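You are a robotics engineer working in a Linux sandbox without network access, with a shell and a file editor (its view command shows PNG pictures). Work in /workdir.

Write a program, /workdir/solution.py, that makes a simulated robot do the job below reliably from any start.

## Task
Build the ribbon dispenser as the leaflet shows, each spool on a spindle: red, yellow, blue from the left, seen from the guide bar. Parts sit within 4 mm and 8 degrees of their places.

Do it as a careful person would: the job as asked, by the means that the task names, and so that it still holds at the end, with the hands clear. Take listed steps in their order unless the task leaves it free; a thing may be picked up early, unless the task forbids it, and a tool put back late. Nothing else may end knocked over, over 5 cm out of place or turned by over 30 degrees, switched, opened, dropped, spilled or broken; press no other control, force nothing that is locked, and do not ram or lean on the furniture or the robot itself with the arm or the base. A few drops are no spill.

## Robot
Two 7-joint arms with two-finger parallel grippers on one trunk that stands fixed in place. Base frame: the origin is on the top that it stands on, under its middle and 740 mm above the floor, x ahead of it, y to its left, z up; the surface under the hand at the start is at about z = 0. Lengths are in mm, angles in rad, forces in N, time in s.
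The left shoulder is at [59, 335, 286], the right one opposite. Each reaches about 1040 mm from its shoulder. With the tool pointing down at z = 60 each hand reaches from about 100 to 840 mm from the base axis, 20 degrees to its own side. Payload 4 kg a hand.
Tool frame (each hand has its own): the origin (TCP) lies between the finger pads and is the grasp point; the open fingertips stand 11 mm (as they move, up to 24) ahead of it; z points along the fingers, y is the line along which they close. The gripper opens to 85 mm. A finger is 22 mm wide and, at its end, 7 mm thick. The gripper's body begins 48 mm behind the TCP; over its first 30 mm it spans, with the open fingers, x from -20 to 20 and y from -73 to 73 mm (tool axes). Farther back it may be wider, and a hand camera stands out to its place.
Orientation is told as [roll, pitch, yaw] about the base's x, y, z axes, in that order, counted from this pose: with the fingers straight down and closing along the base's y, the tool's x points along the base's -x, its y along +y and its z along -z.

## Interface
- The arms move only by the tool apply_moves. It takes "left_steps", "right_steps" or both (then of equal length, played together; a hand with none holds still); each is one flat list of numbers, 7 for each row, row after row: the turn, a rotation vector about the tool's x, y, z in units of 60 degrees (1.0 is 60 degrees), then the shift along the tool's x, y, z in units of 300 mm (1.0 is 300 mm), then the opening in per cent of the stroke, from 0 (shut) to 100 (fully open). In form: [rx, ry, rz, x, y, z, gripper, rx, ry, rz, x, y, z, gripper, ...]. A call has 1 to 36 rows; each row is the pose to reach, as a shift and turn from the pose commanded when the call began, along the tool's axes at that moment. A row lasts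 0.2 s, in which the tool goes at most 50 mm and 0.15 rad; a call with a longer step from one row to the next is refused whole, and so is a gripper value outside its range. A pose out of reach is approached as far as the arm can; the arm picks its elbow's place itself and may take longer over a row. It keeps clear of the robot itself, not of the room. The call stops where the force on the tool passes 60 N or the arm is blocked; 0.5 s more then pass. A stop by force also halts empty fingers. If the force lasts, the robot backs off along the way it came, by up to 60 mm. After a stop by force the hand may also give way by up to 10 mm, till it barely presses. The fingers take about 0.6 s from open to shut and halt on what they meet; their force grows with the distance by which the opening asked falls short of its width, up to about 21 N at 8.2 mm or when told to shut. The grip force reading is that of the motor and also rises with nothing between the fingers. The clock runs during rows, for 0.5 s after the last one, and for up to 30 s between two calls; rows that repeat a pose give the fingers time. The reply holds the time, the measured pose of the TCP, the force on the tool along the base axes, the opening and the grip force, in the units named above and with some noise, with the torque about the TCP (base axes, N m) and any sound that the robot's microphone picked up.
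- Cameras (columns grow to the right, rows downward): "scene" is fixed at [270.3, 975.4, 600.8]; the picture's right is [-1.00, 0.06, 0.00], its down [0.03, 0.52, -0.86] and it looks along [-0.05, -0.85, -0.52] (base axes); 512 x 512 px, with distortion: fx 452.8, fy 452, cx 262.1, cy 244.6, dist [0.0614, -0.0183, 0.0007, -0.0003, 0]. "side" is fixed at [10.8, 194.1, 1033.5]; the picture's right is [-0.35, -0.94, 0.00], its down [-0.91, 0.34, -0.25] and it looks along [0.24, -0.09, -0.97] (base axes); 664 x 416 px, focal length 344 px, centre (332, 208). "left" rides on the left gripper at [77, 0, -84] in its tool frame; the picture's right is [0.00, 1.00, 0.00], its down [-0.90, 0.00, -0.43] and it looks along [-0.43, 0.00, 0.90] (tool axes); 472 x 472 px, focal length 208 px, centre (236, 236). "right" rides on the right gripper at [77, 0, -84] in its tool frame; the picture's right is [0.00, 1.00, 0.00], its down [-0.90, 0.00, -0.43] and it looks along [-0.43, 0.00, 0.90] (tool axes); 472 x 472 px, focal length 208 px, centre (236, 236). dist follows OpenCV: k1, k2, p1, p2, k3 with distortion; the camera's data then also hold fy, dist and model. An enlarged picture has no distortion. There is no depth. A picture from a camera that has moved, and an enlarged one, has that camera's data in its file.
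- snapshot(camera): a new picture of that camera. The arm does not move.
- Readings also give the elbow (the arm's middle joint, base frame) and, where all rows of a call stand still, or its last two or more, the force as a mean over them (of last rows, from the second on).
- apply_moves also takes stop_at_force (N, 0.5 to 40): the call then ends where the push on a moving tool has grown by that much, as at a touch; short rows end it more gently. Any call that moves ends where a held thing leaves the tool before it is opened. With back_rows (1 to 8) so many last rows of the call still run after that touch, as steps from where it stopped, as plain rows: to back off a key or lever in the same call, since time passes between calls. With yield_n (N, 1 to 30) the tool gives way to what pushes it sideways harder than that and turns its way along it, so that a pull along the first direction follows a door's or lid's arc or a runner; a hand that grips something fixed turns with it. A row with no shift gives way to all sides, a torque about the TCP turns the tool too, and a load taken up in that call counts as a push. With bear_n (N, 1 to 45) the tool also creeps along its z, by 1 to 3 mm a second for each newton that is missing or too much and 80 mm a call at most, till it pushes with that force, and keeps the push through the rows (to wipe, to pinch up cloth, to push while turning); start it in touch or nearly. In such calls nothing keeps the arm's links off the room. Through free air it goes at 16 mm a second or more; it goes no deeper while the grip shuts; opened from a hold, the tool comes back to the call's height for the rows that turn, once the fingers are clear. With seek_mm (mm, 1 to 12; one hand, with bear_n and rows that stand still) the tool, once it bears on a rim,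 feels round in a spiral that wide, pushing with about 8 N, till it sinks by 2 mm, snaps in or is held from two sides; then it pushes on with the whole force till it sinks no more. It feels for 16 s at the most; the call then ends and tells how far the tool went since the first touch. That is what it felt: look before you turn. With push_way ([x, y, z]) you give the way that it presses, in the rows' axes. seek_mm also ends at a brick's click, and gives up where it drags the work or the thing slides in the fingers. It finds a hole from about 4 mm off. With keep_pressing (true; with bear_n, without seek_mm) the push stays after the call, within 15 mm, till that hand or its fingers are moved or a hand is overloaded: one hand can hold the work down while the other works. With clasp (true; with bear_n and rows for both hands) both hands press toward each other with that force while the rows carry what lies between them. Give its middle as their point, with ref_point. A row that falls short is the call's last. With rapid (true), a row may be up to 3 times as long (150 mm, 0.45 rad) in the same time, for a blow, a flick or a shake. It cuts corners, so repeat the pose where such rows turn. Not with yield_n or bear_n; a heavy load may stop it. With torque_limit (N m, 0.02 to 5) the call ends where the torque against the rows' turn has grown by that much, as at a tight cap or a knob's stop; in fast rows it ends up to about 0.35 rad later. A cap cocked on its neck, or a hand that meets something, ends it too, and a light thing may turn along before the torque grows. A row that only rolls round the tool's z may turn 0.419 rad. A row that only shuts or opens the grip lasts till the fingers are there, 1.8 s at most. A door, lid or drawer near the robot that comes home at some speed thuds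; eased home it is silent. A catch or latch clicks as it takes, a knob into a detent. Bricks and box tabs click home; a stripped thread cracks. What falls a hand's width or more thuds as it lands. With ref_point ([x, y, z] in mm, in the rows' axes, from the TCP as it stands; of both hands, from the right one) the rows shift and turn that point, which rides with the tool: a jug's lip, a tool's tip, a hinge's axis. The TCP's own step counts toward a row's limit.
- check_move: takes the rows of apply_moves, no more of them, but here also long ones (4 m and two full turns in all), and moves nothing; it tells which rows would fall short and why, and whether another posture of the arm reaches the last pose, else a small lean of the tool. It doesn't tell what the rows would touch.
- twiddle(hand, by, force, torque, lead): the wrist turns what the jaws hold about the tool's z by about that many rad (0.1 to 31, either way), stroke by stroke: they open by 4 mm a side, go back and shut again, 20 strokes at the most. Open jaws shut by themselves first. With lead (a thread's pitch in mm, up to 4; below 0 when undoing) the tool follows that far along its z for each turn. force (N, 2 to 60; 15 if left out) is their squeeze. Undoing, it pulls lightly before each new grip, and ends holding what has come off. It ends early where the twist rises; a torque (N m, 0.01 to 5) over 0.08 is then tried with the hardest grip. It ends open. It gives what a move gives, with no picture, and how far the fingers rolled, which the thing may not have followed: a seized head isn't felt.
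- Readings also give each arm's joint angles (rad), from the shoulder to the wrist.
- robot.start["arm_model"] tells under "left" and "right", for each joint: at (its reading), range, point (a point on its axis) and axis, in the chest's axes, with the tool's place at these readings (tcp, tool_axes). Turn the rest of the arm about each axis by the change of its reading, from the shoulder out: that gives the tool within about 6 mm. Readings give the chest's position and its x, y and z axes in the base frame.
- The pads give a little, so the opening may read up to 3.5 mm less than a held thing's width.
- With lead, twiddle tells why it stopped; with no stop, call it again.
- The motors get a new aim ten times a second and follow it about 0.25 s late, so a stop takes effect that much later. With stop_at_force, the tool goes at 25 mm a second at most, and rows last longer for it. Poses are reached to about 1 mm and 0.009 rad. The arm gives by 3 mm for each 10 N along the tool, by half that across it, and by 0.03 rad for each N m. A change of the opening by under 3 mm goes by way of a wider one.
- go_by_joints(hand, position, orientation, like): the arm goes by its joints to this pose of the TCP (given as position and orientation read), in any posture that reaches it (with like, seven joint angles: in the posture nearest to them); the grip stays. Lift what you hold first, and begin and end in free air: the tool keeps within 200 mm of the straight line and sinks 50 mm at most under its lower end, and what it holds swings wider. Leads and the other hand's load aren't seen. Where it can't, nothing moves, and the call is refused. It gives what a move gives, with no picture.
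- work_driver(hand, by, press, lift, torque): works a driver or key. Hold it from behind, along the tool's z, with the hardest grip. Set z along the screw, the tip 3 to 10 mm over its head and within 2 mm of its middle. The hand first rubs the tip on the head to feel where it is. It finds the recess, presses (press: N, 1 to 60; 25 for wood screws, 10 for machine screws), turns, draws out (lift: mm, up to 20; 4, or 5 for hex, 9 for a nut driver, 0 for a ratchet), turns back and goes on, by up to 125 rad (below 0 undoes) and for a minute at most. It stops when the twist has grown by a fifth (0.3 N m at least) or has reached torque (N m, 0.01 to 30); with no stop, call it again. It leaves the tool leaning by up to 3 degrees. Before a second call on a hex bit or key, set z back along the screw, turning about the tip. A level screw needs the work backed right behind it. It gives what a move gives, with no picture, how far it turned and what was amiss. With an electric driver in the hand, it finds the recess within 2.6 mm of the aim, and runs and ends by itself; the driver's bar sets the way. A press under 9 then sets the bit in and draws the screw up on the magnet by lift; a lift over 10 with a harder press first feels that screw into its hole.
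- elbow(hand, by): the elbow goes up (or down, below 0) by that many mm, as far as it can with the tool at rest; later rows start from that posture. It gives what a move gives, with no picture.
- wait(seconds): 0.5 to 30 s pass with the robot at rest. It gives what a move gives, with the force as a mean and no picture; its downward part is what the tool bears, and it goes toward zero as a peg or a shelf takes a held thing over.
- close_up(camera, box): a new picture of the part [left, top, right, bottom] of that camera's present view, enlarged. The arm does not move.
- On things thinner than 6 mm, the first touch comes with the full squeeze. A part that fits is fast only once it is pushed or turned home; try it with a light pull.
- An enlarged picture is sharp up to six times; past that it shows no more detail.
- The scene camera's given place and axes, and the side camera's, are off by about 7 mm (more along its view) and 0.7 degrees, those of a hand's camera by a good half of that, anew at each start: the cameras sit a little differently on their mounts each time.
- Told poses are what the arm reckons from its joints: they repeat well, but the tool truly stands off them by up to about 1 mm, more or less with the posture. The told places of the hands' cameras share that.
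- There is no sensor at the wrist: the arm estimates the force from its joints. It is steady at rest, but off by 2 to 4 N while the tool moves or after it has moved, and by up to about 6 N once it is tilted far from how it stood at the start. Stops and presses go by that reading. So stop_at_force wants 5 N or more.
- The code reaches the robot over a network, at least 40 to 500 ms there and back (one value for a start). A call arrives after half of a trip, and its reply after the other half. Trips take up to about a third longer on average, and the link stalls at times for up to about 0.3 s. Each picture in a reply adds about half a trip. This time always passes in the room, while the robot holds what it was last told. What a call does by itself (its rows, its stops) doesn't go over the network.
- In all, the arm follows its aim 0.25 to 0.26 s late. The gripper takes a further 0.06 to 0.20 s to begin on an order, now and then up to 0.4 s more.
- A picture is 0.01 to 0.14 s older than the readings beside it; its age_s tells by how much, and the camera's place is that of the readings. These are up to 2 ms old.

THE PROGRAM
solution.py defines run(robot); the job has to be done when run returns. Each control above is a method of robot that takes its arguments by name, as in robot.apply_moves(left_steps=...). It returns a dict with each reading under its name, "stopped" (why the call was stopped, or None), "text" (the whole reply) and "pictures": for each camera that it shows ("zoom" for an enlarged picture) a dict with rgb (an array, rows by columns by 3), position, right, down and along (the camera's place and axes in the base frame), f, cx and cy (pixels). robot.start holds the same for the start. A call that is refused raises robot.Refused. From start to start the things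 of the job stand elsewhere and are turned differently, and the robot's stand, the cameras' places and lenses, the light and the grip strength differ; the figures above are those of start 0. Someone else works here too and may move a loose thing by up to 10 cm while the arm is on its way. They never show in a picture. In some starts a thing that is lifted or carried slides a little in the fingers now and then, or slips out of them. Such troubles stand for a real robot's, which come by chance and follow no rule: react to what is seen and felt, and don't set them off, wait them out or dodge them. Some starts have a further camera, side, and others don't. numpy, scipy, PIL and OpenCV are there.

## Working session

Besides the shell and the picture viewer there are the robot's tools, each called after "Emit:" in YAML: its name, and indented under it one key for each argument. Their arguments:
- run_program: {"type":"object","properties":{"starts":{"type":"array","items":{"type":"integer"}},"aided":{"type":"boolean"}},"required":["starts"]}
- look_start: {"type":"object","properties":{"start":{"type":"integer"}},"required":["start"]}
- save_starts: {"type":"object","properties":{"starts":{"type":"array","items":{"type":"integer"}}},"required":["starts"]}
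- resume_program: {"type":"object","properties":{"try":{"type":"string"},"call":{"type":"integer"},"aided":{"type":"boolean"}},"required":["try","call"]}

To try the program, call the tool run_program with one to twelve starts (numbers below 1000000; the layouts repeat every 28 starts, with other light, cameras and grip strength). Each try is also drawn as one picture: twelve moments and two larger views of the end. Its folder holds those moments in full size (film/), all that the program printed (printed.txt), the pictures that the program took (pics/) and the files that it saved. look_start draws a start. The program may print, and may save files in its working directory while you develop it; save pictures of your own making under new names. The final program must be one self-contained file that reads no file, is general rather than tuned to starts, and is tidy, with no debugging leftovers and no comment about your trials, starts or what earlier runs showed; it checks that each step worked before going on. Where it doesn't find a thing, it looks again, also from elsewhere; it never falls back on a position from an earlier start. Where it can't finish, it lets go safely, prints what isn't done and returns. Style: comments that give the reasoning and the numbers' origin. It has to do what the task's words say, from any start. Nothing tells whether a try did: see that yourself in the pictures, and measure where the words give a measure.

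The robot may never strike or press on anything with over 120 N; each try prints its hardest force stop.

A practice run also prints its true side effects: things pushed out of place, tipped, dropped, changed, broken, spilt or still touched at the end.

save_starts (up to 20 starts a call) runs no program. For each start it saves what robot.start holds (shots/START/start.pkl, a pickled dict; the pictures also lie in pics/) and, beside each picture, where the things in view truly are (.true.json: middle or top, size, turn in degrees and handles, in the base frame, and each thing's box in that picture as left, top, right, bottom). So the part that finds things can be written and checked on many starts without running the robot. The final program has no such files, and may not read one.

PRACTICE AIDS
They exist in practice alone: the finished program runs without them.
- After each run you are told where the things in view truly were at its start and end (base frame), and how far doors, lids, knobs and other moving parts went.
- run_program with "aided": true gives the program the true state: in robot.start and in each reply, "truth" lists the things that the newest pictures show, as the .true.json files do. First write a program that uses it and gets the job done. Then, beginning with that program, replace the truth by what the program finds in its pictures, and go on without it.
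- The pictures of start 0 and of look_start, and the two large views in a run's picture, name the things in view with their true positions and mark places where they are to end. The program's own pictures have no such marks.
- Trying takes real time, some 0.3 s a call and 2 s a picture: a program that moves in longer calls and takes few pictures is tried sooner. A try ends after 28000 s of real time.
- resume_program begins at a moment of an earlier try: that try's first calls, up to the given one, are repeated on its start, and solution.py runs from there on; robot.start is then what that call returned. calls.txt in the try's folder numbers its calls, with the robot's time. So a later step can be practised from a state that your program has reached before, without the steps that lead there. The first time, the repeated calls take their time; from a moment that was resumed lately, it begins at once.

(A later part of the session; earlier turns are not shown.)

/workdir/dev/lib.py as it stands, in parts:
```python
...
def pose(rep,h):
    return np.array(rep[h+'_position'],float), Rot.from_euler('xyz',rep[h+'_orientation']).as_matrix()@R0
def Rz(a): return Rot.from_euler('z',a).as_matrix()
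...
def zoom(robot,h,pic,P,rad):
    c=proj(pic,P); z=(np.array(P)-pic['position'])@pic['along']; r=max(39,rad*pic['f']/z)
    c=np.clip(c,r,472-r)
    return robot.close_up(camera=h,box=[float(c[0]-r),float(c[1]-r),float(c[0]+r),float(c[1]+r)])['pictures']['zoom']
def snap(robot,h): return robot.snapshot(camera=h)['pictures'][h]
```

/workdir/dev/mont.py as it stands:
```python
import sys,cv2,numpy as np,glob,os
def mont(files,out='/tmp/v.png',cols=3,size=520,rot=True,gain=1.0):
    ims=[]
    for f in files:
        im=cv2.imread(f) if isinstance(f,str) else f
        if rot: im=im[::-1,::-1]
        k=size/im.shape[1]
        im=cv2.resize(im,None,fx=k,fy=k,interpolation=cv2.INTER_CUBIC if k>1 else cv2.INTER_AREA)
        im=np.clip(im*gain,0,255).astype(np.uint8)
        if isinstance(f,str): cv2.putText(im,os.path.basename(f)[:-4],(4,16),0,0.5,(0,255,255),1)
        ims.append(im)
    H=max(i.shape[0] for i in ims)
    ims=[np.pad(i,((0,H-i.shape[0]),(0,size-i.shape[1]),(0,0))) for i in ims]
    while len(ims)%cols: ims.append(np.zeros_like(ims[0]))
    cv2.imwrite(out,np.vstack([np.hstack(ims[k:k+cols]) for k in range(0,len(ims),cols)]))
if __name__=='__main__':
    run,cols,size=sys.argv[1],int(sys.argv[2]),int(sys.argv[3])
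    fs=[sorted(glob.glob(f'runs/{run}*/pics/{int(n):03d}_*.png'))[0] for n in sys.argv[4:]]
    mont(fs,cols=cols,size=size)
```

View /tmp/v1.png

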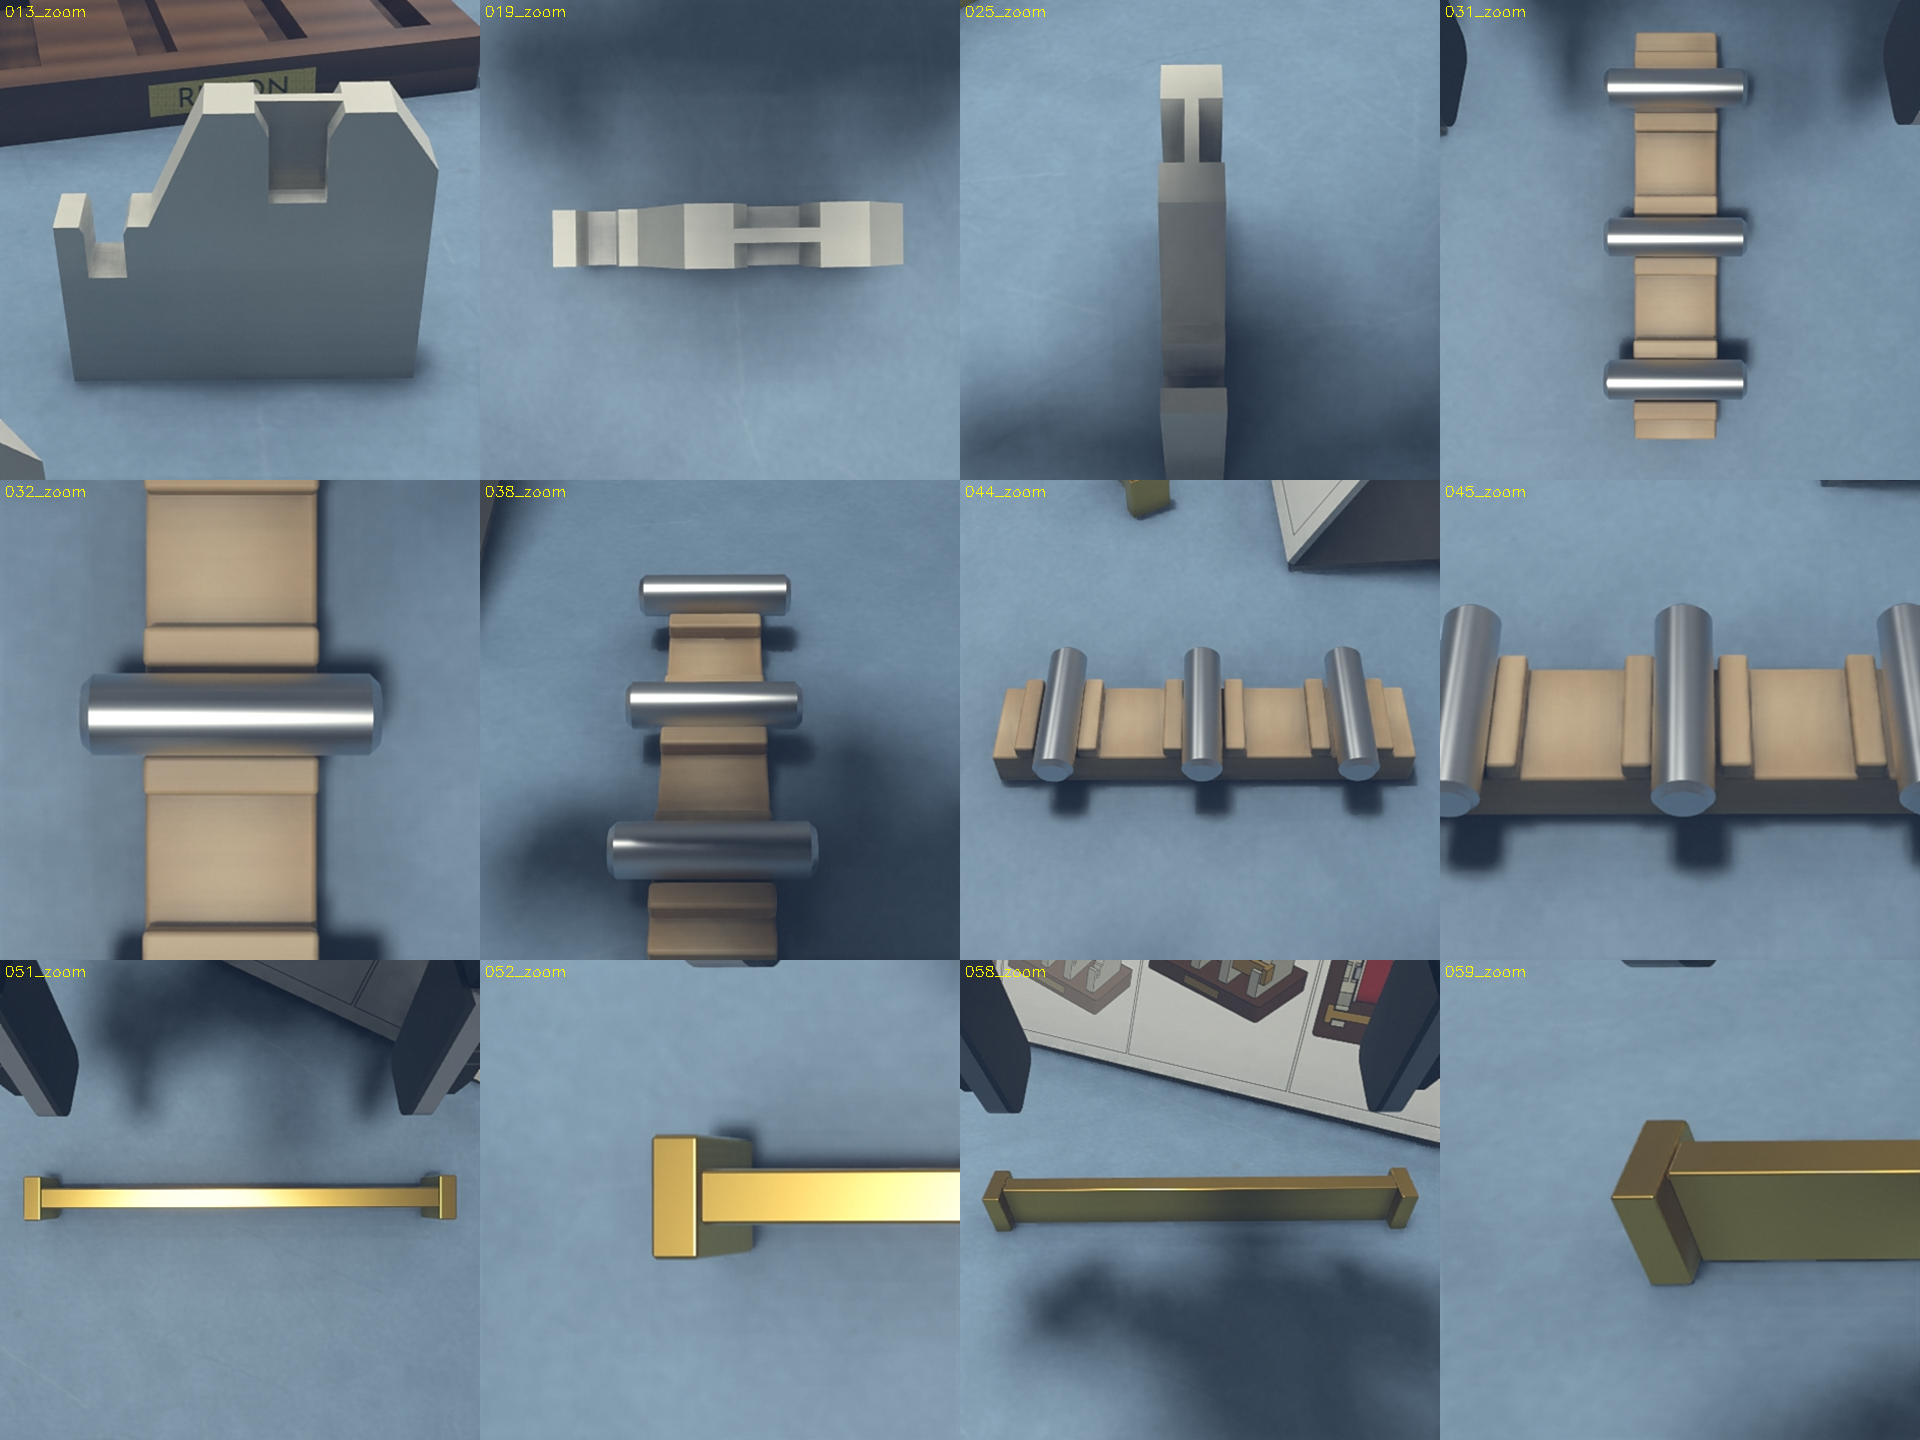

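View /tmp/v.png

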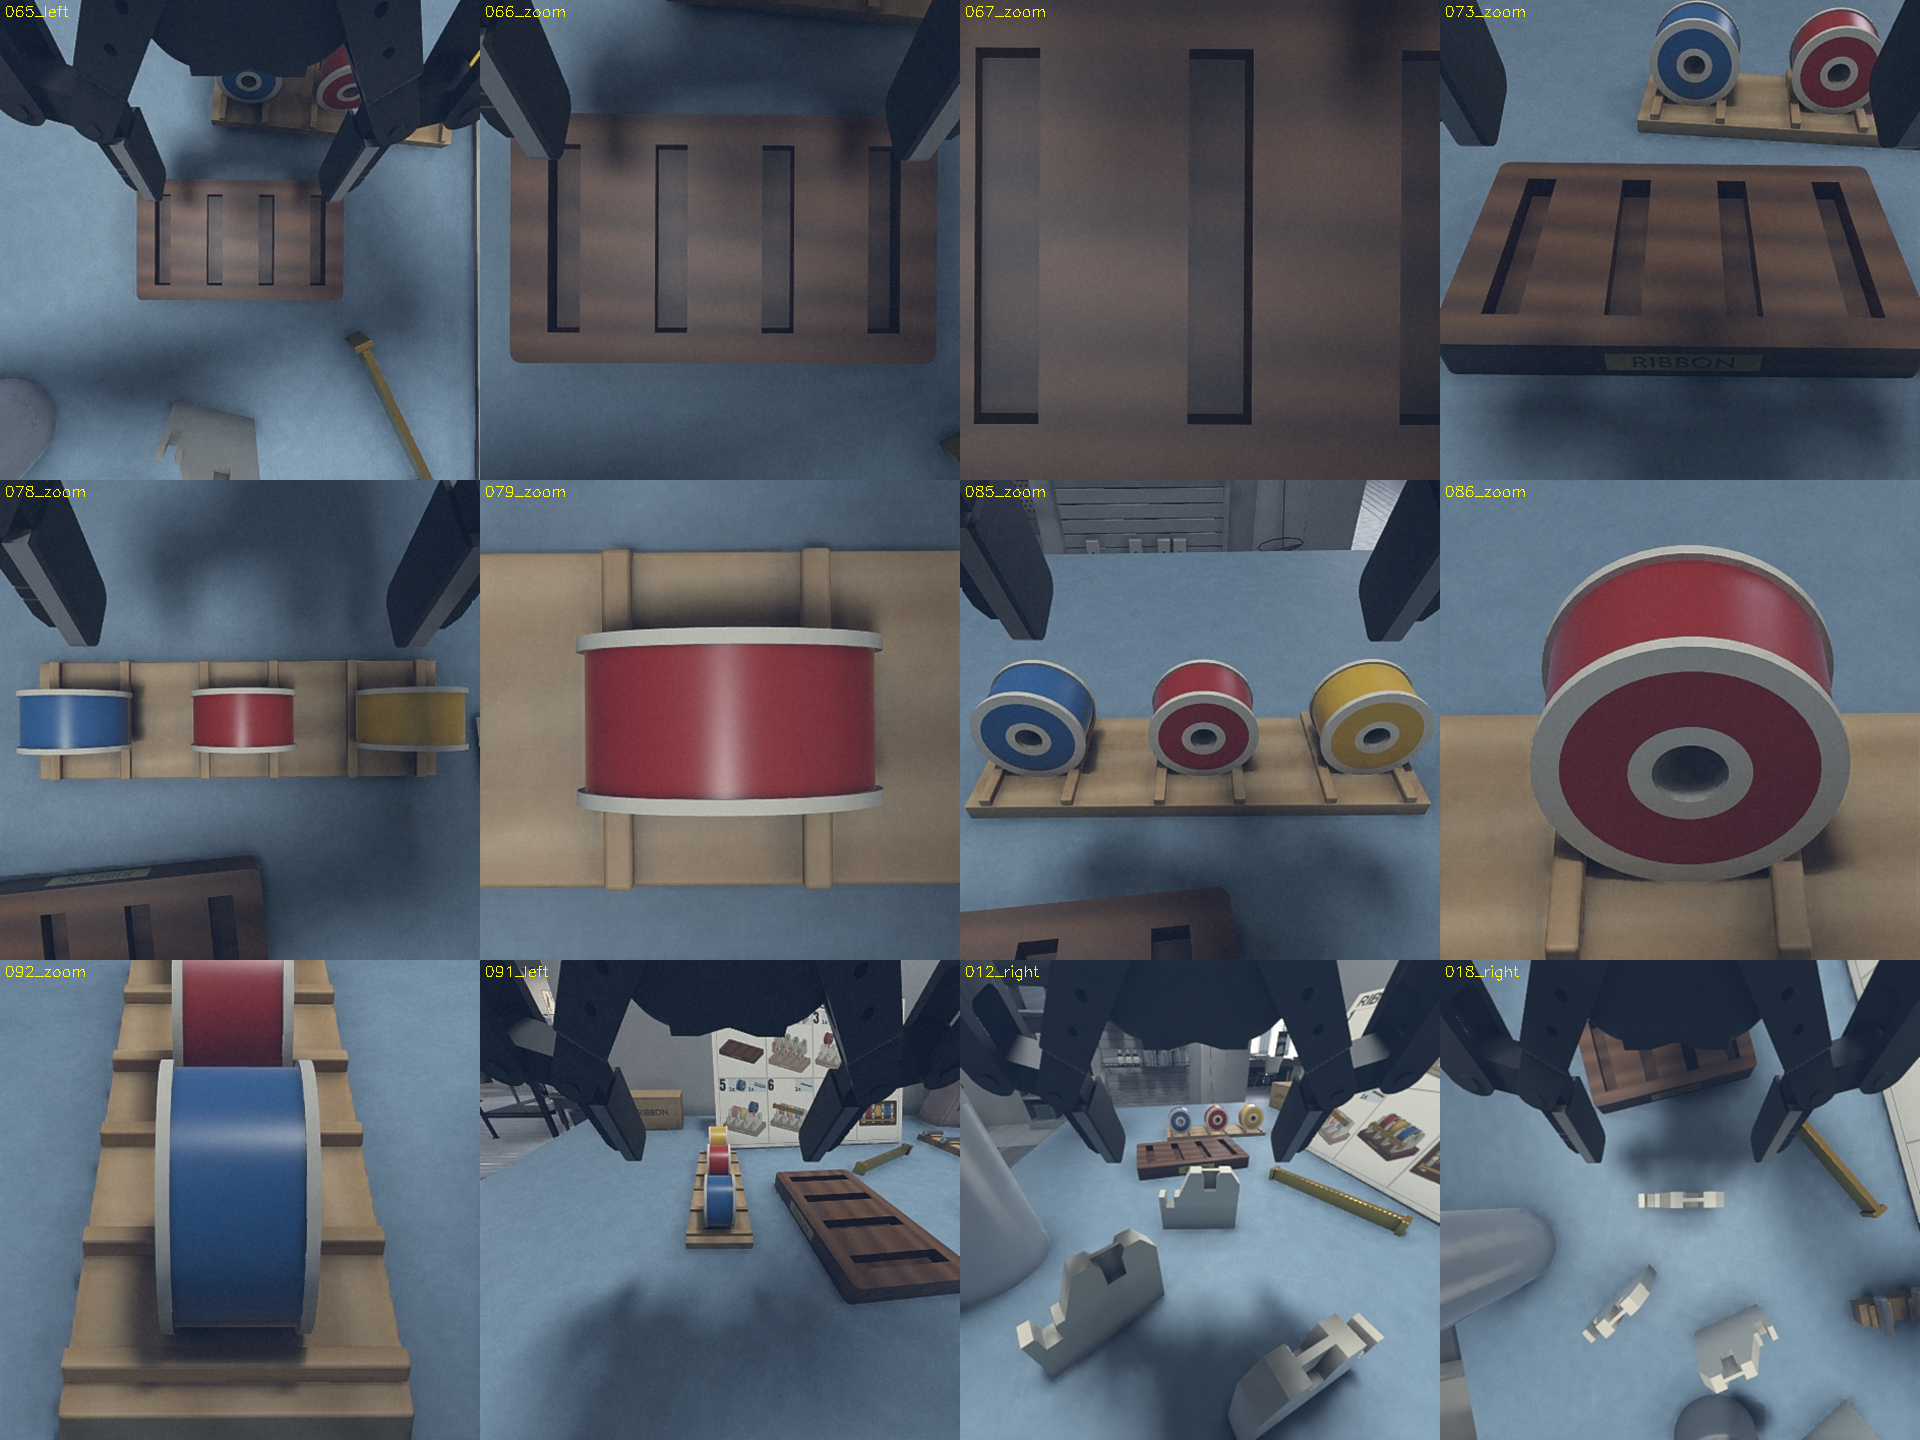

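Emit:
save_starts:
  starts: [128,129,130,131,132,133,134,135,136,137,138,139]

```text
shots/128: start.pkl, pics/000_scene.true.json, pics/000_right.true.json, pics/000_left.true.json, pics/000_side.true.json
shots/129: start.pkl, pics/000_scene.true.json, pics/000_right.true.json, pics/000_left.true.json, pics/000_side.true.json
shots/130: start.pkl, pics/000_scene.true.json, pics/000_right.true.json, pics/000_left.true.json, pics/000_side.true.json
shots/131: start.pkl, pics/000_scene.true.json, pics/000_right.true.json, pics/000_left.true.json, pics/000_side.true.json
shots/132: start.pkl, pics/000_scene.true.json, pics/000_right.true.json, pics/000_left.true.json, pics/000_side.true.json
shots/133: start.pkl, pics/000_scene.true.json, pics/000_right.true.json, pics/000_left.true.json, pics/000_side.true.json
shots/134: start.pkl, pics/000_scene.true.json, pics/000_right.true.json, pics/000_left.true.json, pics/000_side.true.json
shots/135: start.pkl, pics/000_scene.true.json, pics/000_right.true.json, pics/000_left.true.json, pics/000_side.true.json
shots/136: start.pkl, pics/000_scene.true.json, pics/000_right.true.json, pics/000_left.true.json, pics/000_side.true.json
shots/137: start.pkl, pics/000_scene.true.json, pics/000_right.true.json, pics/000_left.true.json, pics/000_side.true.json
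shots/138: start.pkl, pics/000_scene.true.json, pics/000_right.true.json, pics/000_left.true.json, pics/000_side.true.json
shots/139: start.pkl, pics/000_scene.true.json, pics/000_right.true.json, pics/000_left.true.json, pics/000_side.true.json
```

```bash
cd /workdir; cat > dev/truth.py <<'E'
import pickle, json, glob
import numpy as np
def truth(i):
    th={}
    for f in glob.glob(f'/workdir/shots/{i}/pics/*.true.json'):
        for t in json.load(open(f))['things']:
            th[(t['name'],tuple(t['centre']))]=t
    return list(th.values())
E
cat > /tmp/a.py <<'E'
import sys; sys.path.insert(0,'dev')
from truth import *
import cv2, os
ids=sorted(int(x) for x in os.listdir('shots'))
from scipy.spatial.transform import Rotation as Rot
for i in ids[::3]:
    s=pickle.load(open(f'shots/{i}/start.pkl','rb'))
    p=s['pictures']['right']
    print(i,list(s['pictures']),p['f'],p['cx'],p['rgb'].shape,'dist' in p,(p['position']-s['right_position']).round(1),p['along'],s['arm_model']['left']['point'][0],s['arm_model']['right']['point'][0])
tiles=[]
col={'dispenser base':(40,70,120),'dispenser cheek':(255,255,255),'guide bar':(0,200,255),'leaflet':(180,180,180),'spindle rest':(120,170,220),'spool rest':(120,170,220)}
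for i in range(28):
    im=np.full((270,390,3),60,np.uint8); k=0.27
    px=lambda P:np.stack([195-k*P[...,1],230-k*P[...,0]],-1).round().astype(np.int32)
    for t in truth(i):
        a=np.radians(t['yaw']); sx,sy=t['size'][:2]
        if t['tilt']==90: sx,sy=t['size'][0],t['size'][2]
        c=np.array([[1,1],[1,-1],[-1,-1],[-1,1]])*[sx/2,sy/2]@np.array([[np.cos(a),np.sin(a)],[-np.sin(a),np.cos(a)]])+t['centre'][:2]
        cc=col.get(t['name'],{'r':(0,0,255),'y':(0,255,255),'b':(255,100,0),'s':(200,200,200)}.get(t['name'][0]))
        if 'carton' in t['name']: cc=(200,150,255)
        cv2.polylines(im,[px(c)],True,cc,1,cv2.LINE_AA)
    for y in(330,-330,0): cv2.circle(im,tuple(int(v) for v in px(np.array([60. if y else 0,y]))),12 if y else 2,(0,255,0),1)
    cv2.putText(im,str(i),(4,18),0,0.6,(0,255,255),1); im[0]=0; im[:,0]=0
    tiles.append(im)
tiles+=[tiles[0]*0]*2
cv2.imwrite('/tmp/v.png',np.vstack([np.hstack(tiles[k:k+5]) for k in range(0,30,5)]))
E
python3 /tmp/a.py
```

```text
0 ['scene', 'right', 'left', 'side'] 207.9 236.0 (472, 472, 3) False [-75.5  -0.2  83.9] [ 0.4303 -0.     -0.9028] [60.0, 330.0, -128.3] [60.0, -330.0, -128.3]
3 ['scene', 'right', 'left', 'side'] 207.9 236.0 (472, 472, 3) False [-75.9  -0.4  84.1] [ 4.294e-01 -6.000e-04 -9.031e-01] [60.0, 330.0, -128.3] [60.0, -330.0, -128.3]
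6 ['scene', 'right', 'left', 'side'] 207.9 236.0 (472, 472, 3) False [-77.4   0.8  83.7] [ 4.324e-01 -5.000e-04 -9.017e-01] [60.0, 330.0, -128.3] [60.0, -330.0, -128.3]
9 ['scene', 'right', 'left', 'side'] 207.9 236.0 (472, 472, 3) False [-77.4  -0.8  84. ] [ 4.294e-01  6.000e-04 -9.031e-01] [60.0, 330.0, -128.3] [60.0, -330.0, -128.3]
12 ['scene', 'right', 'left', 'side'] 207.9 236.0 (472, 472, 3) False [-76.9  -0.8  84. ] [ 4.275e-01 -4.000e-04 -9.041e-01] [60.0, 330.0, -128.3] [60.0, -330.0, -128.3]
15 ['scene', 'right', 'left', 'side'] 207.9 236.0 (472, 472, 3) False [-77.3  -1.   83.9] [ 4.311e-01 -6.000e-04 -9.023e-01] [60.0, 330.0, -128.3] [60.0, -330.0, -128.3]
18 ['scene', 'right', 'left', 'side'] 207.9 236.0 (472, 472, 3) False [-76.8   1.   84.4] [ 4.277e-01 -4.000e-04 -9.039e-01] [60.0, 330.0, -128.3] [60.0, -330.0, -128.3]
21 ['scene', 'right', 'left', 'side'] 207.9 236.0 (472, 472, 3) False [-76.5   0.6  83.9] [ 0.4296  0.0016 -0.903 ] [60.0, 330.0, -128.3] [60.0, -330.0, -128.3]
24 ['scene', 'right', 'left', 'side'] 207.9 236.0 (472, 472, 3) False [-77.9  -0.2  84.1] [ 4.313e-01  3.000e-04 -9.023e-01] [60.0, 330.0, -128.3] [60.0, -330.0, -128.3]
27 ['scene', 'right', 'left', 'side'] 207.9 236.0 (472, 472, 3) False [-77.4  -0.8  84.2] [ 4.306e-01 -2.000e-04 -9.025e-01] [60.0, 330.0, -128.3] [60.0, -330.0, -128.3]
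130 ['scene', 'right', 'left', 'side'] 207.9 236.0 (472, 472, 3) False [-74.3   0.5  79.5] [ 4.322e-01 -4.000e-04 -9.018e-01] [60.0, 330.0, -128.3] [60.0, -330.0, -128.3]
133 ['scene', 'right', 'left', 'side'] 207.9 236.0 (472, 472, 3) False [-78.   -0.4  83.9] [ 0.4297  0.0033 -0.903 ] [60.0, 330.0, -128.3] [60.0, -330.0, -128.3]
136 ['scene', 'right', 'left', 'side'] 207.9 236.0 (472, 472, 3) False [-75.6  -0.1  83.5] [ 0.4322  0.001  -0.9017] [60.0, 330.0, -128.3] [60.0, -330.0, -128.3]
139 ['scene', 'right', 'left', 'side'] 207.9 236.0 (472, 472, 3) False [-77.6   0.4  84.2] [ 4.292e-01 -2.000e-04 -9.032e-01] [60.0, 330.0, -128.3] [60.0, -330.0, -128.3]
```

View /tmp/v.png

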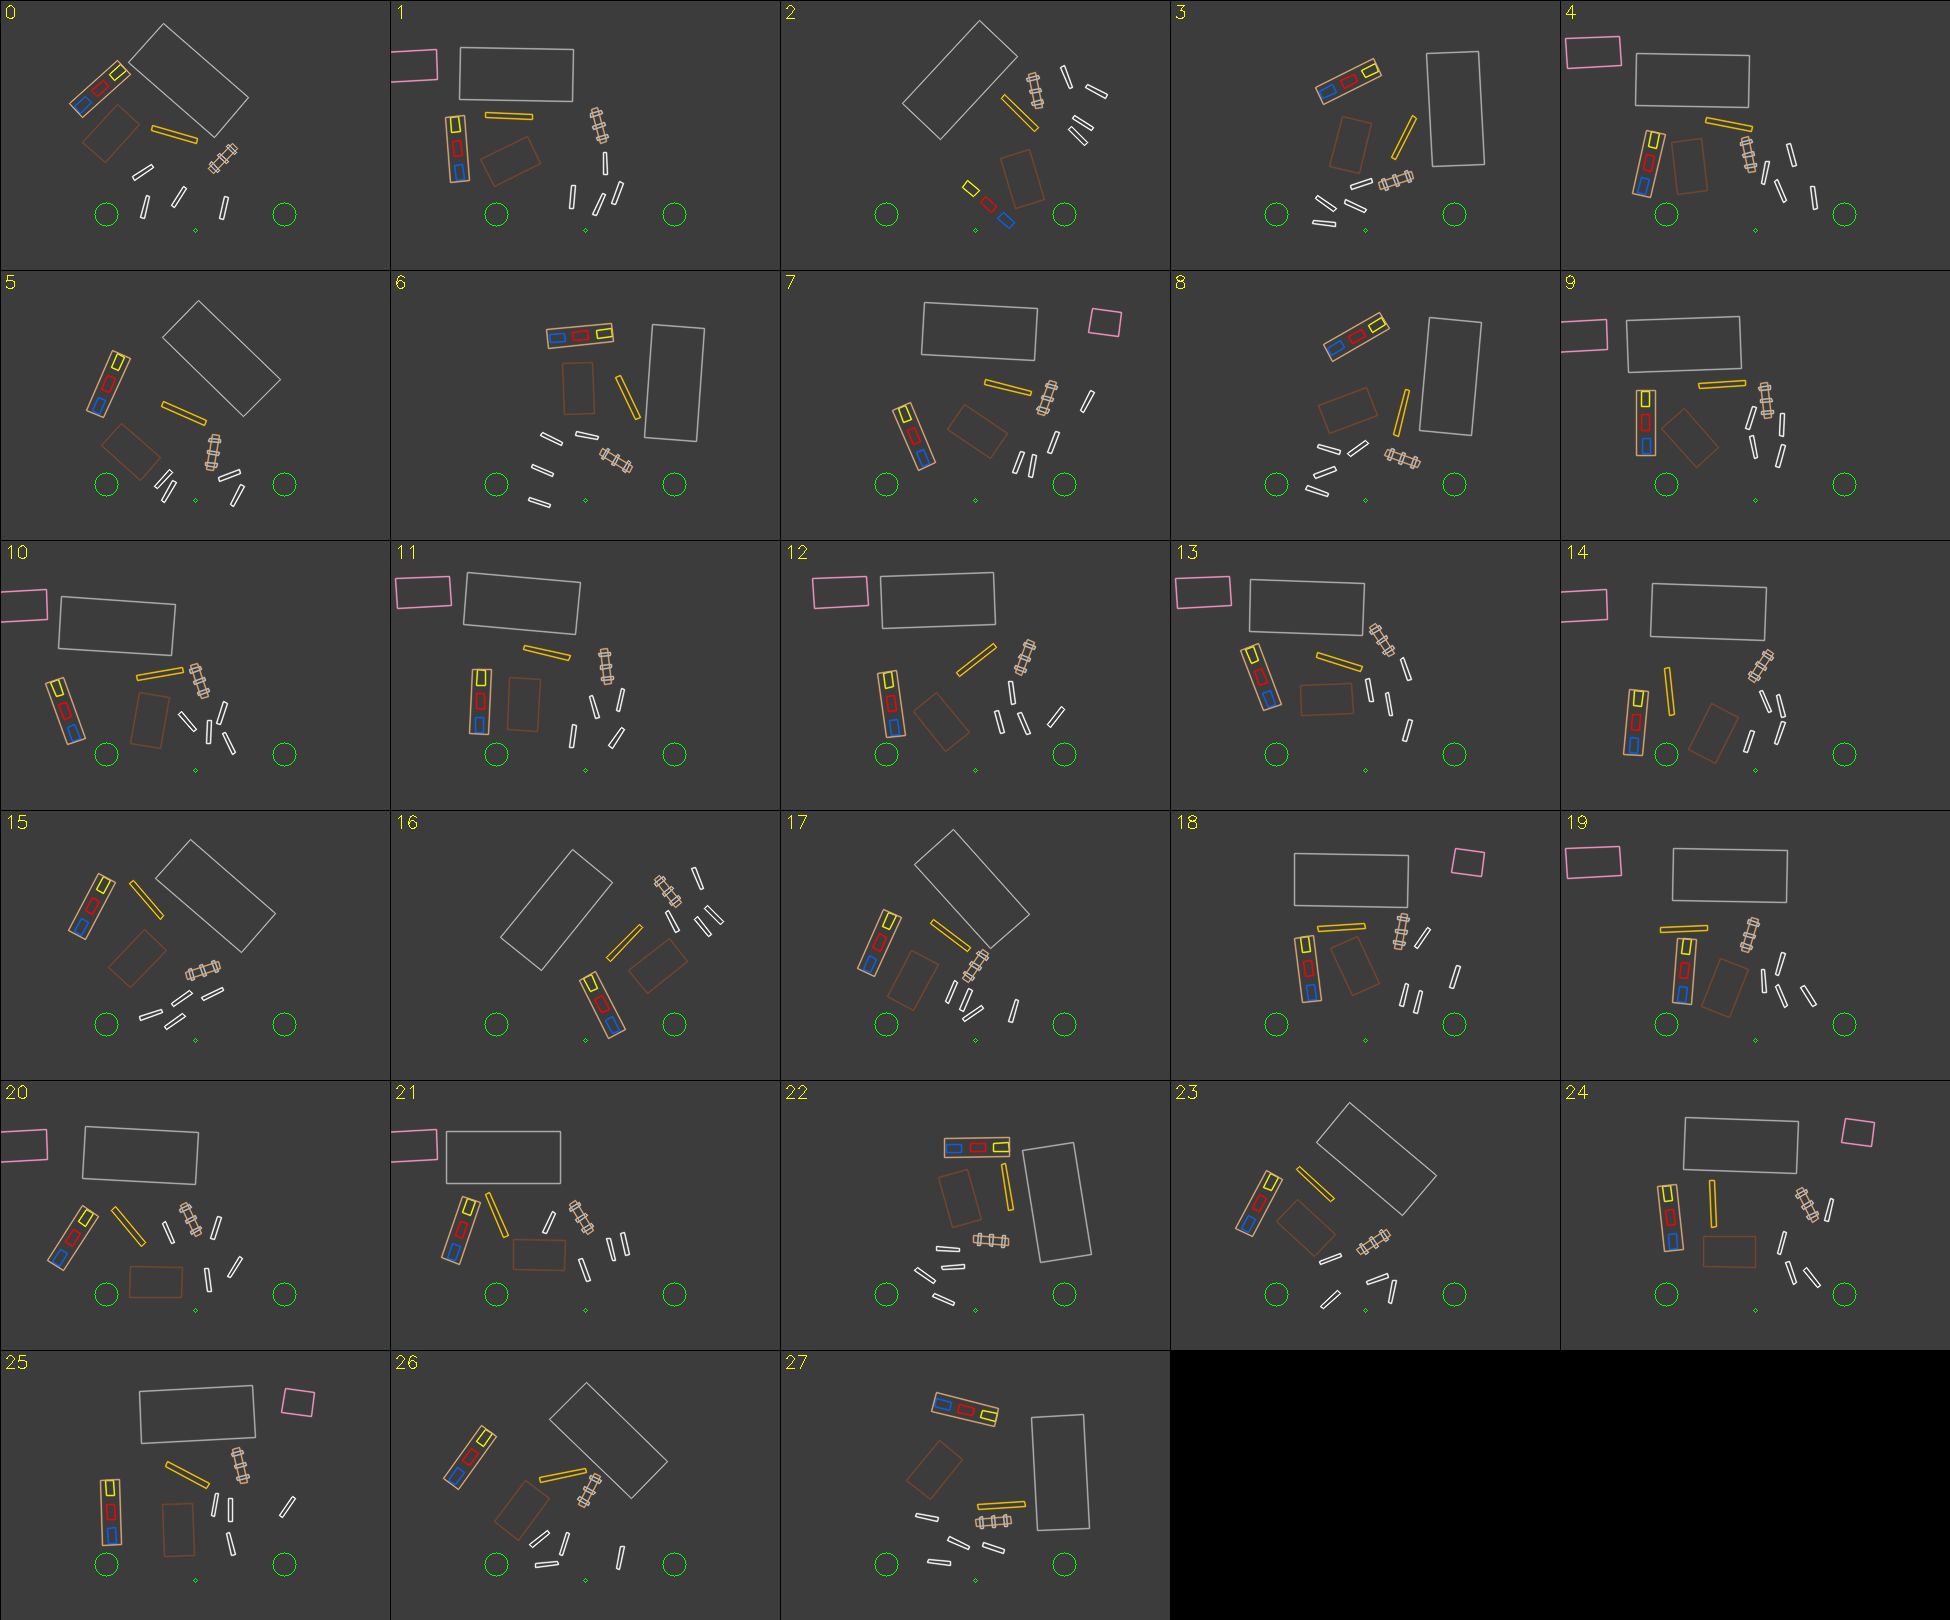

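```bash
cd /workdir; cat > /tmp/a.py <<'E'
import sys; sys.path.insert(0,'dev')
from truth import *
for i in list(range(28))+[128,130]:
    T=truth(i); out=[]
    for t in T:
        if any(k in t['name'] for k in('leaflet','carton','rest')): continue
        c=np.array(t['centre'][:2]); dl=np.hypot(*(c-[60,330])); dr=np.hypot(*(c-[60,-330]))
        if min(dl,dr)<215 or t['name']=='dispenser base': out.append(f"{t['name'].replace('dispenser ','').split()[0]}{tuple(int(v) for v in c)}y{int(t['yaw'])} L{dl:.0f} R{dr:.0f}")
    print(i,len([t for t in T if 'carton' not in t['name']]),'; '.join(out))
E
python3 /tmp/a.py; python3 -c "
import sys; sys.path.insert(0,'dev')
from mont import *
mont([f'shots/{i}/pics/000_scene.png' for i in (14,2,16,25,20,5)],cols=3,size=600,rot=False,gain=1.3)"
```

```text
0 15 base(359, 312)y-42 L300 R708; cheek(216, 195)y-146 L206 R548; cheek(87, 186)y-104 L147 R517
1 15 base(256, 277)y116 L203 R638; blue(216, 467)y-175 L208 R812
2 14 base(191, -174)y17 L521 R204
3 15 base(316, 54)y166 L376 R462; cheek(101, 147)y-36 L188 R479; cheek(27, 152)y174 L181 R483
4 15 base(237, 245)y-173 L196 R602; cheek(122, -217)y-83 L551 R129; red(250, 395)y167 L201 R749; blue(164, 415)y167 L134 R752
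5 15 base(181, 239)y-132 L151 R582; cheek(79, 118)y-133 L213 R448; cheek(92, -126)y-159 L457 R206; cheek(18, -155)y-117 L487 R180
6 15 base(415, 25)y2 L468 R502; cheek(111, 160)y157 L177 R493; cheek(-8, 170)y162 L174 R505; spool(126, -152)y60 L486 R190
7 15 base(254, -6)y56 L388 R378; cheek(128, -212)y-100 L546 R136; cheek(141, -160)y69 L497 R188; cheek(215, -289)y-110 L638 R160; red(239, 228)y-157 L206 R586; blue(158, 194)y-157 L168 R533
8 15 base(333, 64)y111 L381 R479; cheek(104, 150)y21 L185 R482; cheek(34, 179)y161 L153 R510; spool(140, -180)y71 L516 R170
9 15 base(231, 242)y42 L192 R597; blue(201, 405)y-180 L160 R748
10 15 base(184, 169)y-10 L203 R514; cheek(101, -125)y-64 L457 R209; blue(139, 451)y-160 L145 R785
11 15 base(245, 229)y177 L211 R589; red(256, 389)y178 L205 R745; blue(168, 392)y178 L125 R730
12 15 base(180, 127)y39 L236 R472; cheek(174, -179)y-67 L522 R189; cheek(198, -297)y-128 L642 R142; red(248, 311)y-172 L189 R668; blue(160, 299)y-172 L105 R637
13 15 base(263, 144)y92 L275 R516; cheek(148, -156)y-106 L494 R195; blue(265, 356)y-159 L207 R716
14 15 base(138, 155)y153 L192 R491; red(179, 442)y175 L163 R781; blue(92, 450)y175 L124 R781
15 15 base(303, 215)y-43 L269 R597; cheek(95, 165)y-161 L169 R496
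16 15 base(276, -269)y-52 L637 R224
17 15 base(223, 233)y-28 L190 R586; cheek(109, -142)y-106 L475 R194
18 15 base(276, 38)y25 L363 R427; cheek(144, -195)y76 L532 R159; cheek(235, -331)y-108 L684 R175; blue(179, 201)y-173 L176 R544
19 15 base(194, 113)y158 L255 R463; cheek(164, -196)y-58 L536 R170; red(259, 263)y175 L210 R625; blue(171, 270)y175 L126 R610
20 15 base(104, 146)y89 L189 R478; cheek(160, -147)y-121 L487 R209
21 15 base(205, 171)y89 L215 R522
22 15 base(414, 57)y16 L447 R524; cheek(130, 186)y145 L160 R521; cheek(41, 118)y156 L213 R448
23 15 base(305, 221)y47 L268 R603; cheek(39, 129)y42 L202 R459
24 15 base(218, 96)y89 L282 R454; cheek(140, -133)y-71 L470 R213; cheek(121, -210)y-51 L543 R135; blue(257, 306)y-174 L198 R666
25 15 base(187, 64)y2 L295 R414; cheek(135, -131)y-75 L467 R213; cheek(272, -341)y-124 L704 R212; red(254, 313)y-178 L195 R672; blue(166, 310)y-178 L108 R649
26 15 base(260, 236)y143 L221 R600; cheek(154, 170)y-140 L186 R509; cheek(60, 144)y-173 L186 R474; cheek(85, -128)y-101 L459 R204
27 15 base(408, 151)y141 L391 R594; cheek(68, 134)y174 L196 R464
128 14 base(276, -269)y-52 L637 R224
130 15 base(276, 38)y25 L363 R427; cheek(144, -195)y76 L532 R159; cheek(235, -331)y-108 L684 R175; blue(179, 201)y-173 L176 R544
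```

View /tmp/v.png

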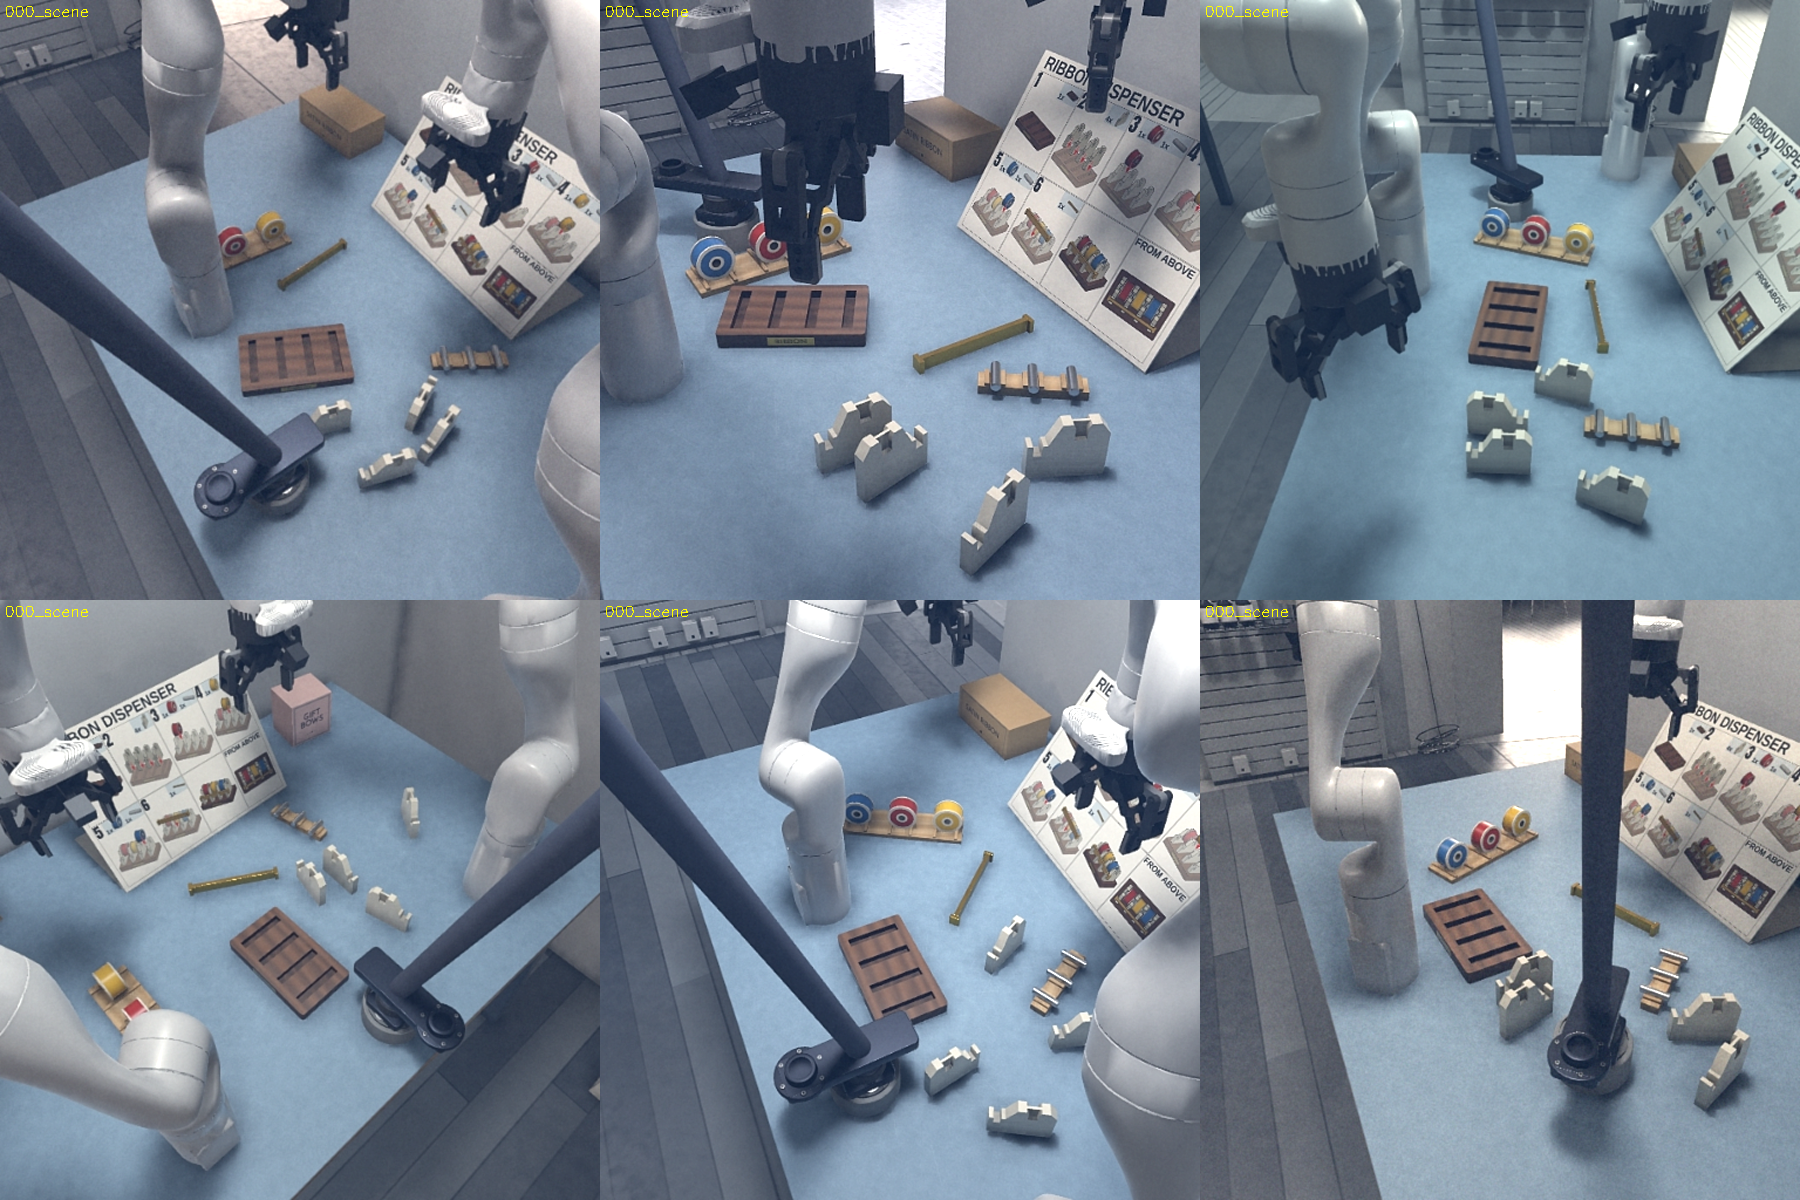

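```bash
cd /workdir; cat > /tmp/a.py <<'E'
import sys; sys.path.insert(0,'dev')
from truth import *
from lib import *
from mont import mont
ims=[]
for i in [0,3,6,18,24,130,133,136]:
    s=pickle.load(open(f'shots/{i}/start.pkl','rb'))
    for h in ('left','right'):
        p,R=pose(s,h); c=s['pictures'][h]
        Rc=R.T@np.stack([c['right'],c['down'],c['along']],1)
        N=np.array([[0,1,0],[-.9029,0,-.4299],[-.4299,0,.9029]]).T
        print(i,h,(R.T@(c['position']-p)).round(1),np.degrees(Rot.from_matrix(N.T@Rc).as_rotvec()).round(2))
    im=s['pictures']['right']['rgb'][:,:,::-1].copy()[250:350,120:360]
    im=cv2.resize(im,None,fx=4,fy=4,interpolation=cv2.INTER_NEAREST)
    for x in (172,768): im[:,x]=(0,255,0)
    im[92]=(0,255,0)
    ims.append(im)
mont(ims,cols=2,size=800,rot=False)
E
python3 /tmp/a.py
```

```text
0 left [ 75.5  -0.6 -84.5] [-0.   -0.01 -0.03]
0 right [ 75.5  -0.1 -83.9] [-0.02 -0.02 -0.04]
3 left [ 75.9  -0.8 -84.8] [ 0.01 -0.08 -0.  ]
3 right [ 75.9  -0.4 -84.1] [ 0.03 -0.04  0.08]
6 left [ 77.1   1.  -84.1] [-0.05  0.1   0.04]
6 right [ 77.2   0.6 -83.9] [-0.04  0.07 -0.02]
18 left [ 76.6   0.6 -84.1] [0.01 0.08 0.01]
18 right [ 77.    0.8 -84.2] [0.02 0.03 0.01]
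24 left [ 78.2  -0.2 -84.7] [ 0.06 -0.01 -0.03]
24 right [ 77.6  -0.4 -84.3] [ 0.08  0.07 -0.  ]
130 left [ 76.    0.3 -84.7] [-0.01 -0.    0.05]
130 right [ 74.2   0.4 -79.6] [-0.09  0.03  0.06]
133 left [ 78.2   0.1 -84.6] [-0.03  0.01  0.04]
133 right [ 78.   -0.2 -83.9] [0.01 0.09 0.04]
136 left [ 75.4  -0.7 -84.6] [-0.01  0.   -0.04]
136 right [ 75.3  -0.1 -83.8] [ 0.08  0.   -0.08]
```

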